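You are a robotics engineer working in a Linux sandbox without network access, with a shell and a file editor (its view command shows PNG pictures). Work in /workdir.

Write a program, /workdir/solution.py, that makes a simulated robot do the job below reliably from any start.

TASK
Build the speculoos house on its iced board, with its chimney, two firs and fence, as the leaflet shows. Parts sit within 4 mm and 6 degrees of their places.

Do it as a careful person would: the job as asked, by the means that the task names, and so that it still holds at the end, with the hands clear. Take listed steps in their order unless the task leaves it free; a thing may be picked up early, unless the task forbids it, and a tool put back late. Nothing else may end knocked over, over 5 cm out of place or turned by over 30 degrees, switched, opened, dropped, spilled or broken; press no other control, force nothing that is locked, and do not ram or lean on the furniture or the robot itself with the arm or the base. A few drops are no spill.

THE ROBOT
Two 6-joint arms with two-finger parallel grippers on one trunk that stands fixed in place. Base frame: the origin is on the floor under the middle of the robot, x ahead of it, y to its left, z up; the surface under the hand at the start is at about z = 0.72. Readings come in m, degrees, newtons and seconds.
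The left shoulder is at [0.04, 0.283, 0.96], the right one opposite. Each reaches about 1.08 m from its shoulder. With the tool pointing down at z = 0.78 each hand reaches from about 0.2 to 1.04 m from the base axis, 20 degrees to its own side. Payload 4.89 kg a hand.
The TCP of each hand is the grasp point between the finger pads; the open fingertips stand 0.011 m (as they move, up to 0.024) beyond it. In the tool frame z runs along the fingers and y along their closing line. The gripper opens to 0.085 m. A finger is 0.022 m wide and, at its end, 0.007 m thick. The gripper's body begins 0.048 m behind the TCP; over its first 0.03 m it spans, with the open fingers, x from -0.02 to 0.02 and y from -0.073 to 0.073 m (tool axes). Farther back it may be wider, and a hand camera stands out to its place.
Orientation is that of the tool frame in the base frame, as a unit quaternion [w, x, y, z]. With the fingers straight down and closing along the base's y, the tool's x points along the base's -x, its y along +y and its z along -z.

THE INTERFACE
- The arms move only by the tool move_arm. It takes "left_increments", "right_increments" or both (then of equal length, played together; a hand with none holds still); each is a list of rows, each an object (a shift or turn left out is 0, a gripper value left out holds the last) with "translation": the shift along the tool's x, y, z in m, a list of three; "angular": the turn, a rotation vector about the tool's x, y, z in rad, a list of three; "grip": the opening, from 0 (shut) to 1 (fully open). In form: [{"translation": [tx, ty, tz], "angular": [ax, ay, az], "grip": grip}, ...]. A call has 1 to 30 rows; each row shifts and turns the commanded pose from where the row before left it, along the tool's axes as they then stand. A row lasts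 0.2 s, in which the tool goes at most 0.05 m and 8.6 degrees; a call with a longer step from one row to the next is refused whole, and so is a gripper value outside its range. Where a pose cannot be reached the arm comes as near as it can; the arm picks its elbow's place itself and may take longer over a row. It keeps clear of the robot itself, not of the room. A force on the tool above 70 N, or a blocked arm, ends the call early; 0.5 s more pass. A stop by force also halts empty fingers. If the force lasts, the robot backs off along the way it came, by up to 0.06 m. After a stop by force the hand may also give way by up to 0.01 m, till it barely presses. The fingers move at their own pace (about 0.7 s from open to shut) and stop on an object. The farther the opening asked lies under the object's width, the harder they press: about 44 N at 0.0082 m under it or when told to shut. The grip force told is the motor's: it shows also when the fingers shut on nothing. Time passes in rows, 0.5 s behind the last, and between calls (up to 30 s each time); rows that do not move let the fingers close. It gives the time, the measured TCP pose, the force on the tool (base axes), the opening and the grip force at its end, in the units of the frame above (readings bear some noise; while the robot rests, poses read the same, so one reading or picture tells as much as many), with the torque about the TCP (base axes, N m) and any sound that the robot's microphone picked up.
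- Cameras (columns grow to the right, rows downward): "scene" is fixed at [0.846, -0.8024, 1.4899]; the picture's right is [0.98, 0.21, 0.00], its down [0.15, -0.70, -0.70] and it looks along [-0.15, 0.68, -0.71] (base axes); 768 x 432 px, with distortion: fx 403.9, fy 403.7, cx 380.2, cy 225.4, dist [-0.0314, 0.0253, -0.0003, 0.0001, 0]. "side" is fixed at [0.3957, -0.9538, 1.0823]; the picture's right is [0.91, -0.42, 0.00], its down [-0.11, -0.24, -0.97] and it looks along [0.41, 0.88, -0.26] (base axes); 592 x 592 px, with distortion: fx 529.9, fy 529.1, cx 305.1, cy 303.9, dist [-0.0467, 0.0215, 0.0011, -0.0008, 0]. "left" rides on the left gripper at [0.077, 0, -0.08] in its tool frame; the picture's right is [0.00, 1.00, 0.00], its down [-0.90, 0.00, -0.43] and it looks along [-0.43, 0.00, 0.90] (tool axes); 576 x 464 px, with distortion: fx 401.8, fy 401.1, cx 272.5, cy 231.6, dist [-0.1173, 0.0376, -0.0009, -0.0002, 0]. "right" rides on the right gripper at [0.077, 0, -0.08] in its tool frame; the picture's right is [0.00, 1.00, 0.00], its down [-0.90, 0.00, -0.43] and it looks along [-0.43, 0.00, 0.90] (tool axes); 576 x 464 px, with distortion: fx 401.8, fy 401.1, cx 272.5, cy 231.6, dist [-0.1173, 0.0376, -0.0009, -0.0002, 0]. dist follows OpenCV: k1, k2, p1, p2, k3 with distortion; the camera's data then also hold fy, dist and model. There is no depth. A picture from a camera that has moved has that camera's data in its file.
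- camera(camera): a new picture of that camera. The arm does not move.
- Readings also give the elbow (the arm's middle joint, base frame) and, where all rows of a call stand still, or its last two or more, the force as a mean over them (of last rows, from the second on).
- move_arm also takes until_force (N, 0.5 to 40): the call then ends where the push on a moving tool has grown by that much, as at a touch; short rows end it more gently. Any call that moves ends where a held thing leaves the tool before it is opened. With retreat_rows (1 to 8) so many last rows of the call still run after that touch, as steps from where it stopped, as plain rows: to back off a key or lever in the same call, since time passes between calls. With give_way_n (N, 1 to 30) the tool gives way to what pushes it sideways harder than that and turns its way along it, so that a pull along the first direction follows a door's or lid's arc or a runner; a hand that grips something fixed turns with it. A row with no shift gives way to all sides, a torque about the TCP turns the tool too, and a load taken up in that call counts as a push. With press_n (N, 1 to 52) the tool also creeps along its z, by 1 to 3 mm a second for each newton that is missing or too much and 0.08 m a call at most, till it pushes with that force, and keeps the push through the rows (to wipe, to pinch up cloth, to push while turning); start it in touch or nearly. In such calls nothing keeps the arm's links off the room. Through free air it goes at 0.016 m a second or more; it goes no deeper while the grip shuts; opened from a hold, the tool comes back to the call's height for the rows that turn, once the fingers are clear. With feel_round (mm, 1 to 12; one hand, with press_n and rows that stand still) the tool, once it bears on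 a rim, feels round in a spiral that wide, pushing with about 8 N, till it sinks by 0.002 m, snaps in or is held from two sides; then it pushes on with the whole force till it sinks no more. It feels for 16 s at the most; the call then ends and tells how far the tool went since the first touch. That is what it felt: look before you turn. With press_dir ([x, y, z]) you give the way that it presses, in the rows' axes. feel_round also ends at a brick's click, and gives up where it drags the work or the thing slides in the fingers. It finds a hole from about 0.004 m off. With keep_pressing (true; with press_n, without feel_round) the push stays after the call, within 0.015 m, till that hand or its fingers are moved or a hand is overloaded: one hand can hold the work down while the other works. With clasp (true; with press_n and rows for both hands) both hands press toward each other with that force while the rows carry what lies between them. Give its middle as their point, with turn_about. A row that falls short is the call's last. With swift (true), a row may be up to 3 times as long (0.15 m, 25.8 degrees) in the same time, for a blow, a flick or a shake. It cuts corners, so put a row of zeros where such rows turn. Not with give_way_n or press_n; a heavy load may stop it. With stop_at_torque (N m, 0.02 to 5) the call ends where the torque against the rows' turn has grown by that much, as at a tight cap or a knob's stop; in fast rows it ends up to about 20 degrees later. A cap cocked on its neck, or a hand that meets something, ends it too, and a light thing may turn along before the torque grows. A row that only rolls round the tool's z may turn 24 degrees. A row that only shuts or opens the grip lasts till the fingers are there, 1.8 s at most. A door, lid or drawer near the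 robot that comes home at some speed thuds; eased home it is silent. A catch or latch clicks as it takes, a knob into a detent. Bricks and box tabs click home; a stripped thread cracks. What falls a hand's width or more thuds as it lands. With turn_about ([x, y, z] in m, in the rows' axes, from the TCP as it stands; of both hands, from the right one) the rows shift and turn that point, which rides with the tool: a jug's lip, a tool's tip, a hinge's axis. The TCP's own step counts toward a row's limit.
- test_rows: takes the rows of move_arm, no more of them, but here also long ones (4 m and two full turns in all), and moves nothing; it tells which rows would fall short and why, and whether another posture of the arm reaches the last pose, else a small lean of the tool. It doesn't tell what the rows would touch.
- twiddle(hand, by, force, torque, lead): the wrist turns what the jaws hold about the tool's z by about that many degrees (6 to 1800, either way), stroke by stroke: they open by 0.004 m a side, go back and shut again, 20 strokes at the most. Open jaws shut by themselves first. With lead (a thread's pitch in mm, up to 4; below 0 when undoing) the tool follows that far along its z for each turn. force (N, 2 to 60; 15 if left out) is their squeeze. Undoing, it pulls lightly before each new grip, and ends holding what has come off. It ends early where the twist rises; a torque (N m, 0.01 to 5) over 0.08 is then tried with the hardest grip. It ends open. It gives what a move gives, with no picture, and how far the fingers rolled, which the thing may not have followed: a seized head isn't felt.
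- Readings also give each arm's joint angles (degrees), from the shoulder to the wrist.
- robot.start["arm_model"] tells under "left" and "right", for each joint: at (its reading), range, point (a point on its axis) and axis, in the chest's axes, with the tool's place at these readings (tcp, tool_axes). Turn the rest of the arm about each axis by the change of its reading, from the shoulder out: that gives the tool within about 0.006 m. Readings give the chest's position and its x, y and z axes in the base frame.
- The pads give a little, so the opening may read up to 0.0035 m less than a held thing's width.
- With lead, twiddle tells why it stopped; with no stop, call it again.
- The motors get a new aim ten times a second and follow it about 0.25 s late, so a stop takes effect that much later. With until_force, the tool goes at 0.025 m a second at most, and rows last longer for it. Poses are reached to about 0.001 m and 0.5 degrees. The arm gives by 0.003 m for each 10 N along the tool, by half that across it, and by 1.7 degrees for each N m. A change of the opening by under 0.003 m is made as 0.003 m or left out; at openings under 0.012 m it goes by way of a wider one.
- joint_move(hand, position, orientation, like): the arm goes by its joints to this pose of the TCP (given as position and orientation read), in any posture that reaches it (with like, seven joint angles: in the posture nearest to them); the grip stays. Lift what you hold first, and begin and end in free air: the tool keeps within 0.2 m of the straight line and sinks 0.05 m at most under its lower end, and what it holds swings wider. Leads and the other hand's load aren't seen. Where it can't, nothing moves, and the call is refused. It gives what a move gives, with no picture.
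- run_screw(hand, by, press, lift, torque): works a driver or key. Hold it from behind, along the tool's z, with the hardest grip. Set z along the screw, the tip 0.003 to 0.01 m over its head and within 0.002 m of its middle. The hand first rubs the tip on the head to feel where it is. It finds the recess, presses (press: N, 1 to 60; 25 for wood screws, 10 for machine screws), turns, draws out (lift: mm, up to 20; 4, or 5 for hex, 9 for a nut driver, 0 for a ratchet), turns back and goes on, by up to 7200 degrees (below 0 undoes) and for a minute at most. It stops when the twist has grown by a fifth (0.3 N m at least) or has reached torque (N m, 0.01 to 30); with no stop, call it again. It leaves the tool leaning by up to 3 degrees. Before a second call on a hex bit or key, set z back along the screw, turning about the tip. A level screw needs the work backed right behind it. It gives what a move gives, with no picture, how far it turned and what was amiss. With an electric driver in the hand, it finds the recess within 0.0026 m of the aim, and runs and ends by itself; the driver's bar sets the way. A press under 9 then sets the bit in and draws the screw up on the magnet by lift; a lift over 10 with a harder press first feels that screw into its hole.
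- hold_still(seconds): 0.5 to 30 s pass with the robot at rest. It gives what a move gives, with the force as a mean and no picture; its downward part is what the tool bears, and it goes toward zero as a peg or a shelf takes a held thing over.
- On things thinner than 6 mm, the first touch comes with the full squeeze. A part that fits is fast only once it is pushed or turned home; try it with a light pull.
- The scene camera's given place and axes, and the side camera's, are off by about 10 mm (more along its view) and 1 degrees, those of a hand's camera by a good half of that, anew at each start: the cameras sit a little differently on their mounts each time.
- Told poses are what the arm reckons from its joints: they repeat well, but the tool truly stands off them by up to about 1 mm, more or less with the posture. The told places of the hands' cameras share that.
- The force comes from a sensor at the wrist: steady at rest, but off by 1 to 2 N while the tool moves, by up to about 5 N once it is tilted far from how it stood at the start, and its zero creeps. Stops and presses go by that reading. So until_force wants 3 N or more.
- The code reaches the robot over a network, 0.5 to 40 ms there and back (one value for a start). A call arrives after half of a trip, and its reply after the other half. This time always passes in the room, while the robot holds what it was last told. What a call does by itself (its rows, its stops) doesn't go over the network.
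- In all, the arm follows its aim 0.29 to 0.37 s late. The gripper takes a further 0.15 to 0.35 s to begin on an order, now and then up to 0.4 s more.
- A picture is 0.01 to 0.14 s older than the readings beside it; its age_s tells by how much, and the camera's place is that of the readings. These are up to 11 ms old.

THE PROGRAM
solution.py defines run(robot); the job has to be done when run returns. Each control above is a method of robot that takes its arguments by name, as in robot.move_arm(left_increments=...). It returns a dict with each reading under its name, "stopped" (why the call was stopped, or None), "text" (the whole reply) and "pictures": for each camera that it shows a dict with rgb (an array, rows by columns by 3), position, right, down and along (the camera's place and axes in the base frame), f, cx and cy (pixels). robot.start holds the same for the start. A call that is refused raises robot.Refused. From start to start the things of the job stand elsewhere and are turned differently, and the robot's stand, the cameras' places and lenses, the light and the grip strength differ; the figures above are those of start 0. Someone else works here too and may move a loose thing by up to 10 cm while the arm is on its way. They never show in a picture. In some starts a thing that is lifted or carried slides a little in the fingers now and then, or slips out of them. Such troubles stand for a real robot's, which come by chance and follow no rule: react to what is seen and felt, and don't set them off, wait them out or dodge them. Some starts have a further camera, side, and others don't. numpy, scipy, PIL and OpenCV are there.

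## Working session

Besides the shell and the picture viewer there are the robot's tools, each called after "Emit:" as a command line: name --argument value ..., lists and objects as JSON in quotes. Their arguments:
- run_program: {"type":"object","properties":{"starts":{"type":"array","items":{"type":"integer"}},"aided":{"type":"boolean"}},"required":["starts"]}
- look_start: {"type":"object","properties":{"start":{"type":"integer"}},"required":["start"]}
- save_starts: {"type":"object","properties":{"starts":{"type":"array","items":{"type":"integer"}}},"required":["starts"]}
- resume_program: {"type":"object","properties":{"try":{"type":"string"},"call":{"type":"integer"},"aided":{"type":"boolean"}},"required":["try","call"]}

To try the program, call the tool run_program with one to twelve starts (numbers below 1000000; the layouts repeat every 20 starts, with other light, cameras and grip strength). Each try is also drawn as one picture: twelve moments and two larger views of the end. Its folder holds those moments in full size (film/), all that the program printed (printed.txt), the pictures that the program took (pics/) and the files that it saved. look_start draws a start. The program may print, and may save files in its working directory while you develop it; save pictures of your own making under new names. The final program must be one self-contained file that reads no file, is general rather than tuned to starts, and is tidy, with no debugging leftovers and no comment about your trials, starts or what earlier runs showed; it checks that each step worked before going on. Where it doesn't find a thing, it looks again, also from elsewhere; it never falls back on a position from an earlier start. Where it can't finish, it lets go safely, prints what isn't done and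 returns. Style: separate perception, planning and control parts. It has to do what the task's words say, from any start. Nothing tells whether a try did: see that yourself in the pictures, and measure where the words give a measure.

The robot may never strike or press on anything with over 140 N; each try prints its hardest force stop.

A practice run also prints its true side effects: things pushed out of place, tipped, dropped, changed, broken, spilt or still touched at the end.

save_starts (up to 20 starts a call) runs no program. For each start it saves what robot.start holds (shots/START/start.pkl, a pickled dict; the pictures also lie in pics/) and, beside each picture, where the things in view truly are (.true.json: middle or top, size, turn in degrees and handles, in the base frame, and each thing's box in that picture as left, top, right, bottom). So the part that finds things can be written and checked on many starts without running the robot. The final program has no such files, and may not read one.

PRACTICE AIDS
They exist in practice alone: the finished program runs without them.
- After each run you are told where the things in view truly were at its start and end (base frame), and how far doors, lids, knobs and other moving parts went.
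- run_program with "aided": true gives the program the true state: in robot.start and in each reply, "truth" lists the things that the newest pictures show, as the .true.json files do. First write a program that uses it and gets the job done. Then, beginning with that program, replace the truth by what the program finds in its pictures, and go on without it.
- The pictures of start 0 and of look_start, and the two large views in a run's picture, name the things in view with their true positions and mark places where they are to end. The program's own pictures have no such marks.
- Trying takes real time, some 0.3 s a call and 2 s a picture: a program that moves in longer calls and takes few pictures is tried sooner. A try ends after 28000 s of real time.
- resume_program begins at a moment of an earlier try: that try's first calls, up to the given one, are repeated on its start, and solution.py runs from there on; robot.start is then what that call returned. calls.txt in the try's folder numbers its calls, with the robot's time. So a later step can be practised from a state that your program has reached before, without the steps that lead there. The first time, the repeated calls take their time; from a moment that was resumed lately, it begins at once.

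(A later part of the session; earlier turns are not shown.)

```bash
cd /workdir && ls && ls src dev && wc -l src/* dev/* && cat build.sh
```

```text
body.py
body_assembly1.py
build.sh
cal0.py
cal0_left.npy
cal0_right.npy
col0.py
col1.py
col2.py
dbg.py
dev
ed.py
ev.py
f1.txt
f2.txt
feas.py
feas2.py
keep
lg.py
m1.py
mont.py
pics
runs
shots
sm.py
sol.py
solution.py
src
start0
t1.py
t10.py
t11.py
t12.py
t13.py
t14.py
t15.py
t16.py
t17.py
t18.py
t19.py
t2.py
t3.py
t4.py
t5.py
t6.py
t7.py
t8.py
t9.py
t_arm.py
tools.py
tr.py
truthworld.py
v
xlib.py
dev:
99_dev.py

src:
00_head.py
10_geometry.py
20_kit.py
30_views.py
35_fit.py
40_search.py
45_scene.py
50_arm.py
60_plan.py
70_control.py
80_job.py
    18 src/00_head.py
   240 src/10_geometry.py
   142 src/20_kit.py
   114 src/30_views.py
   145 src/35_fit.py
   163 src/40_search.py
   259 src/45_scene.py
    71 src/50_arm.py
   336 src/60_plan.py
   122 src/70_control.py
   346 src/80_job.py
   113 dev/99_dev.py
  2069 total
cat src/*.py > sol.py
if [ "$1" = final ]; then cp sol.py solution.py; elif [ "$1" = dev ]; then cat sol.py dev/99_dev.py > solution.py; fi
```

```bash
cd /workdir && cat src/70_control.py src/80_job.py
```

```text
# ======================================================================================================================
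# Control
# ======================================================================================================================

class Setback(Exception):
    """A step did not go as planned."""


class Stuck(Exception):
    """A step failed in a way that another try will not mend."""


# What a hand carries: the part, the grasp, the part's pose in the tool's frame, and the pose it was taken from.
Load = namedtuple("Load", "part grasp hold origin")


class Hand:
    """Moves one hand, works its fingers and takes its pictures."""

    def __init__(self, robot, name):
        self.robot, self.name, self.reading, self.camera, self.load = robot, name, robot.start, Camera(), None

    @property
    def pose(self):
        w, x, y, z = self.reading[f"{self.name}_orientation"]
        return frame(Rotation.from_quat([x, y, z, w]).as_matrix(), self.reading[f"{self.name}_position"])

    @property
    def opening(self):
        return self.reading[f"{self.name}_gripper_width"] / MM

    @property
    def squeeze(self):
        return self.reading[f"{self.name}_gripper_force"]

    @property
    def is_holding(self):
        return self.load is not None and self.squeeze > 1.5 and self.opening > self.load.grasp.width - 5

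    def note(self, reading):
        """Takes in a reading, and with it where the carried part now is."""
        self.reading = reading
        if self.load:
            self.load.part.pose = self.pose @ self.load.hold

    def look(self):
        self.rest()
        picture = self.robot.camera(camera=self.name)["pictures"][self.name]
        return View(picture, self.camera, self.pose, self.opening)

    def send(self, rows, **options):
        """Plays rows, and gives the reason if they were cut short."""
        for first in range(0, len(rows), 30):
            try:
                self.note(self.robot.move_arm(**{f"{self.name}_increments": rows[first:first + 30]}, **options))
            except self.robot.Refused as refusal:
                raise Setback(f"a move was refused: {refusal}") from refusal
            if self.reading["stopped"]:
                return self.reading["stopped"]
        return None

    def rest(self):
        """Waits until the arm stands still."""
        for _ in range(8):
            before = self.pose
            self.note(self.robot.hold_still(seconds=0.5))
            distance, angle = apart(before, self.pose)
            if distance < 0.3 * MM and angle < 0.15:
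                break

    def follow(self, poses, **options):
        """Goes through poses and comes to rest. Gives the reason if it was stopped on the way."""
        if not poses:
            return None
        steps = [untwist(inverse(a) @ b) for a, b in zip([self.pose] + poses, poses)]
        stopped = self.send([{"translation": s[:3].tolist(), "angular": s[3:].tolist()} for s in steps], **options)
        distance, angle = apart(self.pose, poses[-1])
        if stopped or distance > 1.2 * MM or angle > 0.6:
            self.rest()
        if self.load and not self.is_holding:
            raise Setback(f"the {self.load.part.kind} slipped out of the fingers")
        return stopped

    def go(self, corners, stride):
        """Goes straight from pose to pose through free air."""
        stopped = self.follow([pose for a, b in zip([self.pose] + corners, corners) for pose in line(a, b, stride)])
        if stopped:
            raise Setback(f"the {self.name} hand was stopped: {stopped}")

    def align(self, pose, point):
        """Goes to a pose, and corrects until a point of the tool's frame is where it should be."""
        for _ in range(4):
            self.go([pose], 0.015)
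            if np.linalg.norm(apply(self.pose, point) - apply(pose, point)) < 0.7 * MM:
                break

    def feel_toward(self, pose, stride=2.5 * MM, touch=5.0):
        """Goes slowly toward a pose until it touches something. Gives the distance that is left."""
        self.follow(line(self.pose, pose, stride), until_force=touch)
        return apart(self.pose, pose)[0]

    def set_opening(self, opening):
        self.send([{"grip": float(np.clip(opening / FULL_OPENING, 0, 1))}])

    def grip(self, width):
        """Closes on a part of a width (mm), gently enough for biscuit. Tells whether it holds something."""
        for bite in (2.2, 3.6) if width < 10 else (3.5, 5.5):
            self.set_opening(width + 2)
            self.set_opening(width - bite)
            if self.squeeze > 4:
                break
        return self.squeeze > 2.5 and abs(self.opening - width) < 4

    def let_go(self, distance=STANDOFF):
        """Lets the part settle between barely open fingers, then opens them and backs off (mm)."""
        width, self.load = self.load.grasp.width, None
        self.set_opening(width + 3)
        self.rest()
        self.set_opening(release_opening(width))
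        self.go([backed(self.pose, distance)], 0.01)


# ======================================================================================================================
# The job
# ======================================================================================================================

PARKED = {hand: shift((0.42, side * 0.5, 1.12)) @ POINTING_DOWN for hand, side in (("left", 1), ("right", -1))}
OVERVIEWS = {"left": [(0.70, 0.16), (0.86, 0.14), (0.52, 0.10)], "right": [(0.70, -0.26), (0.86, -0.32), (0.52, -0.30)]}
CALIBRATION_ATTITUDES = [(-90, 0, 0), (-45, 22, -18), (0, -12, 0), (0, 32, 0), (45, 22, 18), (90, 0, 0)]
SEARCH_ATTITUDES = [(-50, 18, -14), (0, 0, 0), (50, 18, 14)]
# A part that touches this near above its seat is between its guides, and settles there when it is let go.
CAUGHT_WITHIN = {"side wall": 14 * MM, "pointed fir": 14 * MM, "roof": 10 * MM, "chimney": 10 * MM}
CAUGHT_IN_GROOVE = 19 * MM
NUDGES = [(0, 0), (1.2, 0), (-1.2, 0), (0, 1.2), (0, -1.2)]
ATTEMPTS = 12


class Builder:
    """Surveys the table, and then takes, carries, sets and checks one part after the other."""

    def __init__(self, robot):
        chest = np.array(robot.start["chest position"])
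        self.hands = {name: Hand(robot, name) for name in HANDS}
        self.scene = Scene()
        self.planner = Planner(self.scene, {name: Arm(robot.start["arm_model"][name], chest) for name in HANDS})
        self.hand = self.hands["left"]

    # Getting about

    def switch_to(self, name):
        """Makes one hand the working hand, and the other an obstacle to it."""
        self.hand, idle = self.hands[name], self.hands[other(name)]
        self.scene.idle_hand = Thing("hand", idle.pose, hand_shape(round(idle.opening)))

    def travel(self, end):
        """Brings the working hand, with whatever it carries, over the scene to a pose."""
        hand, load = self.hand, self.hand.load
        way = self.planner.route(hand.name, hand.pose, end, round(hand.opening), load and load.part, load and load.hold)
        if way is None:
            raise Setback("there is no clear way")
        for leg, stride in zip(way, (0.026, 0.03, 0.026) if load else (0.03, 0.049, 0.026)):
            hand.go(leg, stride)

    def park(self, name):
        self.switch_to(name)
        if apart(self.hand.pose, PARKED[name])[0] > 0.03:
            self.travel(PARKED[name])

    def use(self, name):
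        """Goes on with one hand, after the other has made room."""
        self.park(other(name))
        self.switch_to(name)

    def view_of(self, target, distance, attitude=(0, 0, 0)):
        """A view of a point, in a list that is empty if the working hand cannot get there."""
        for farther in (0, 0.05, 0.1):
            tool = self.planner.viewpoint(self.hand.name, np.array(target), distance + farther, *attitude)
            if tool is not None:
                with suppress(Setback):
                    self.travel(tool)
                    return [self.hand.look()]
        return []

    def look_around(self, target, distance):
        self.hand.set_opening(FULL_OPENING)
        return [view for attitude in SEARCH_ATTITUDES for view in self.view_of(target, distance, attitude)]

    # Survey

    def overview(self, name, number):
        self.use(name)
        return self.view_of((*OVERVIEWS[name][number], self.scene.table), 0.52, (0, 16, 0))

    def survey(self):
        """Finds everything, and learns on the board how the cameras sit."""
        scene = self.scene
        unknown = Thing("unknown", shift(UP * scene.table), Shape([block((300, 1300), (-800, 800), (0, 135))]))
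        scene.things.append(unknown)
        for hand in self.hands.values():
            hand.go([raised(hand.pose, max(0.0, 1.06 - hand.pose[2, 3]))], 0.04)
        views = []
        for number in range(3):
            views += self.overview("left", number) + self.overview("right", number)
            scene.board = scene.seek("board", views, missed=unknown)
            if scene.board:
                break
        else:
            raise Stuck("the board was not found")
        for name in reversed(HANDS):
            views += self.calibrate(name) + self.overview(name, 1)
        scene.things = [scene.board]
        if scene.take_stock(views):
            views += self.overview("left", 2) + self.overview("right", 2)
        for spot in itertools.product((0.5, 0.7, 0.9), (-0.45, -0.2, 0.2)):
            if set(scene.take_stock(views)) <= {"leaflet"}:
                break
            self.use("left" if spot[1] > 0 else "right")
            views += self.look_around((*spot, scene.table), 0.36)
        scene.map_table(views)

    def calibrate(self, name):
        """Shows the board to a camera from all sides, to learn how it sits on its mount. Gives the views."""
        self.use(name)
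        for _ in range(2):
            views = [view for attitude in CALIBRATION_ATTITUDES
                     for view in self.view_of(self.scene.board.pose[:3, 3], 0.31, attitude)]
            if views and self.scene.calibrate(views):
                return views
        raise Stuck(f"the {name} camera could not be calibrated")

    # Keeping track

    def find_again(self, thing):
        """Looks for a thing around its last place, ever more widely and with either hand. Gives the views, or None."""
        spot = (*thing.centre[:2], self.scene.table)
        for name, distance in itertools.product((self.hand.name, other(self.hand.name)), (0.32, 0.5)):
            self.use(name)
            views = self.look_around(spot, distance)
            if views and self.scene.relocate(thing, views, 0.45 * distance):
                return views
        return None

    def inspect(self):
        """Looks over the board and all that stands on it, and updates what is out of place."""
        board = self.scene.board
        views = self.look_around(raised(board.pose, 0.03)[:3, 3], 0.33)
        result = self.scene.measure(board, views, 5 * MM)
        if result.is_convincing:
            self.scene.put(board, result.pose)
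        else:
            views = self.find_again(board) or []
        for part in self.scene.review(views):
            self.find_again(part)

    def confirm(self, part, views, slack):
        """Measures a part again. If it is not where it was, looks for it and gives up the present attempt."""
        result = self.scene.measure(part, views, slack)
        if result.is_convincing:
            return result.pose
        if not self.hands[other(self.hand.name)].load:
            self.find_again(part)
        raise Setback(f"the {part.kind} was not where it had been")

    def views_beside(self, part, tool, count):
        """Views of a part from the sides of a grasp."""
        views = []
        for pose in self.planner.side_views(self.hand.name, part, tool, round(self.hand.opening))[:count]:
            with suppress(Setback):
                self.travel(pose)
                views.append(self.hand.look())
        return views

    # One part

    def take(self, part, grasp):
        """Measures a part from the side and from straight ahead, and grips it."""
        scene, hand, opening = self.scene, self.hand, approach_opening(grasp.width)
        hand.set_opening(opening)
        views = self.views_beside(part, part.pose @ grasp.tool, 1 if tilt(part.pose) < 2 else 2)
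        if scene.base_under(part.centre) is scene.board:
            scene.measure_board(views)
        if views:
            scene.put(part, self.confirm(part, views, 8 * MM))
        self.travel(backed(part.pose @ grasp.tool))
        view = hand.look()
        self.confirm(part, [view], 3 * MM)
        if scene.put(part, self.confirm(part, views + [view], 3 * MM)):
            raise Setback(f"the {part.kind} sits in its place after all")
        tool = part.pose @ grasp.tool
        if not self.planner.hand_fits(hand.name, part, tool, grasp.width, opening, 0, -0.5 * MM):
            raise Setback(f"the fingers have no room at the {part.kind}")
        hand.align(backed(tool), np.array([0, 0, 0.02]))
        if hand.feel_toward(tool) > 3 * MM or not hand.grip(grasp.width):
            hand.set_opening(opening)
            hand.go([backed(tool)], 0.01)
            raise Setback(f"the fingers did not get hold of the {part.kind}")
        hand.load = Load(part, grasp, between_pads(inverse(hand.pose) @ part.pose, grasp), part.pose)

    def lift(self):
        """Raises the held part out of what surrounds it."""
        hand, part = self.hand, self.hand.load.part
        if hand.feel_toward(raised(hand.pose, self.planner.free_height(part, part.pose)), 5 * MM, 14) > 5 * MM:
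            hand.let_go()
            raise Setback(f"the {part.kind} did not come free")

    def hand_over(self, move):
        """Offers the held part in mid-air, where the other hand takes it."""
        giver = self.hand
        self.travel(move.target @ inverse(giver.load.hold))
        giver.rest()
        self.switch_to(move.onward.hand)
        self.take(move.part, move.onward.grasp)
        giver.let_go(80)
        self.use(move.onward.hand)

    def hover(self, move):
        """Brings the held part over its target, measuring the board on the way. Gives the tool's pose at the target."""
        scene, hand, part = self.scene, self.hand, move.part

        def tool():
            target = move.target if move.seat is None else scene.board.pose @ move.seat @ mm(-1.0 * (part.kind == "roof"))
            return target @ inverse(hand.load.hold)

        def measured():
            view = hand.look()
            if move.seat is not None and scene.measure_board([view]) is False:
                raise Setback("the board was not where it had been")
            return view
        rise = self.planner.free_height(part, tool() @ hand.load.hold)
        top = next((h for h in (0.05, 0.03, 0.01) if self.planner.arms[hand.name].reaches(raised(tool(), rise + h))), 0)
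        self.travel(raised(tool(), rise + top))
        measured()
        low = rise + min(top, 0.008)
        if hand.feel_toward(raised(tool(), low), 5 * MM, 6) > 4 * MM:
            raise Setback(f"the {part.kind} touched something above its place")
        view = measured()
        held = scene.measure_held(part, view)
        if held.is_convincing:
            hand.load = hand.load._replace(hold=inverse(hand.pose) @ held.pose)
        hand.align(raised(tool(), low), hand.load.hold[:3, 3])
        return tool()

    def lower(self, tool):
        """Lowers the held part with a light touch until it is in place. Where it stops short, tries a little aside."""
        hand, kind = self.hand, self.hand.load.part.kind
        for count, nudge in enumerate(NUDGES):
            goal = tool @ hand.load.hold @ mm(*nudge) @ inverse(hand.load.hold)
            if count:
                hand.go([raised(hand.pose, 4 * MM), raised(goal, hand.pose[2, 3] - goal[2, 3] + 4 * MM)], 0.005)
            hand.feel_toward(raised(goal, -3 * MM), 1.3 * MM, 4.5)
            if hand.pose[2, 3] - goal[2, 3] < CAUGHT_WITHIN.get(kind, CAUGHT_IN_GROOVE):
                return
        raise Setback(f"the {kind} did not go in")

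    def set_down(self, move):
        """Sets the held part at its target, lets go and checks how it stands."""
        scene, part = self.scene, move.part
        tool = self.hover(move)
        self.lower(tool)
        pose = tool @ self.hand.load.hold
        self.hand.let_go()
        part.pose = pose
        views = [self.hand.look()] + self.views_beside(part, tool, 1)
        scene.measure_board(views)
        result = scene.measure(part, views, 8 * MM)
        scene.put(part, result.pose if result.is_convincing else pose)
        if not result.is_convincing:
            self.find_again(part)
        if move.seat is not None and part.seat is None:
            raise Setback(f"the {part.kind} does not sit right")

    def attempt(self, kind):
        """One try at bringing a part to one of its seats, or nearer to them."""
        self.scene.idle_hand = None
        move = self.planner.next_move(kind)
        if move is None:
            if not [part for part in self.scene.loose(kind) if self.find_again(part)]:
                raise Stuck(f"the {kind} was not found")
            raise Setback(f"no hand can bring the {kind} to its place")
        self.use(move.hand)
        self.take(move.part, move.grasp)
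        self.lift()
        if move.onward:
            self.hand_over(move)
        self.set_down(move.onward or move)

    # When something has gone wrong

    def put_back(self):
        """Returns the held part to where it was taken from, or stands it elsewhere, to be taken anew."""
        scene, hand = self.scene, self.hand
        part, grasp, hold, origin = hand.load
        hand.feel_toward(raised(hand.pose, self.planner.free_height(part, part.pose) + 10 * MM), 5 * MM, 14)
        places = self.planner.stopovers(part)
        if origin[2, 3] < scene.table + 0.1:
            places.insert(len(places) if scene.base_under(origin[:3, 3]) is scene.board else 0, (None, origin))
        for _, pose in places:
            tool, rise = pose @ inverse(hold), self.planner.free_height(part, pose) + 15 * MM
            if self.planner.strain(hand.name, tool, rise) < np.inf and self.planner.hand_fits(
                    hand.name, part, tool, grasp.width, release_opening(grasp.width), rise, 0):
                self.travel(raised(tool, rise))
                hand.feel_toward(raised(tool, -6 * MM), 1.5 * MM)
                hand.let_go()
                part.pose = pose
                return
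        raise Stuck(f"the {part.kind} cannot be set down")

    def recover(self):
        """Frees both hands, finds what has fallen, and looks over the house if that may have been disturbed."""
        for hand in [hand for hand in self.hands.values() if hand.load]:
            part = hand.load.part
            self.use(hand.name)
            hand.rest()
            with suppress(Setback):
                if hand.is_holding:
                    self.put_back()
            if hand.is_holding:
                raise Stuck(f"the {part.kind} cannot be set down")
            if hand.load:
                hand.load, part.pose = None, raised(part.pose, self.scene.table - part.centre[2])
                views = self.find_again(part)
                if views is None:
                    raise Stuck(f"the {part.kind} fell and was not found")
                self.scene.review(views)
            self.inspect()

    def let_go_safely(self):
        """Lowers whatever is still held until it rests on something, lets go and takes the hands away."""
        for name, hand in self.hands.items():
            with suppress(Setback):
                if hand.is_holding:
                    hand.feel_toward(raised(hand.pose, self.scene.table - hand.pose[2, 3]))
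                    hand.let_go()
            hand.load = None
            with suppress(Setback):
                self.park(name)

    # The whole house

    def unfinished(self):
        """The kinds of part that still have open seats, in the order of the leaflet."""
        return [kind for kind in PARTS if not self.scene.board or self.scene.open_seats(kind)]

    def build(self):
        self.survey()
        attempts = Counter()
        while self.unfinished():
            kind = self.unfinished()[0]
            attempts[kind] += 1
            if attempts[kind] > ATTEMPTS:
                raise Stuck(f"the {kind} could not be built in")
            try:
                self.attempt(kind)
            except Setback:
                self.recover()
            if not self.unfinished():
                self.inspect()


def run(robot):
    builder = Builder(robot)
    try:
        builder.build()
    except (Setback, Stuck) as trouble:
        print(f"Stopped, because {trouble}. Not built in: {', '.join(builder.unfinished()) or 'nothing'}.")
    builder.let_go_safely()
```

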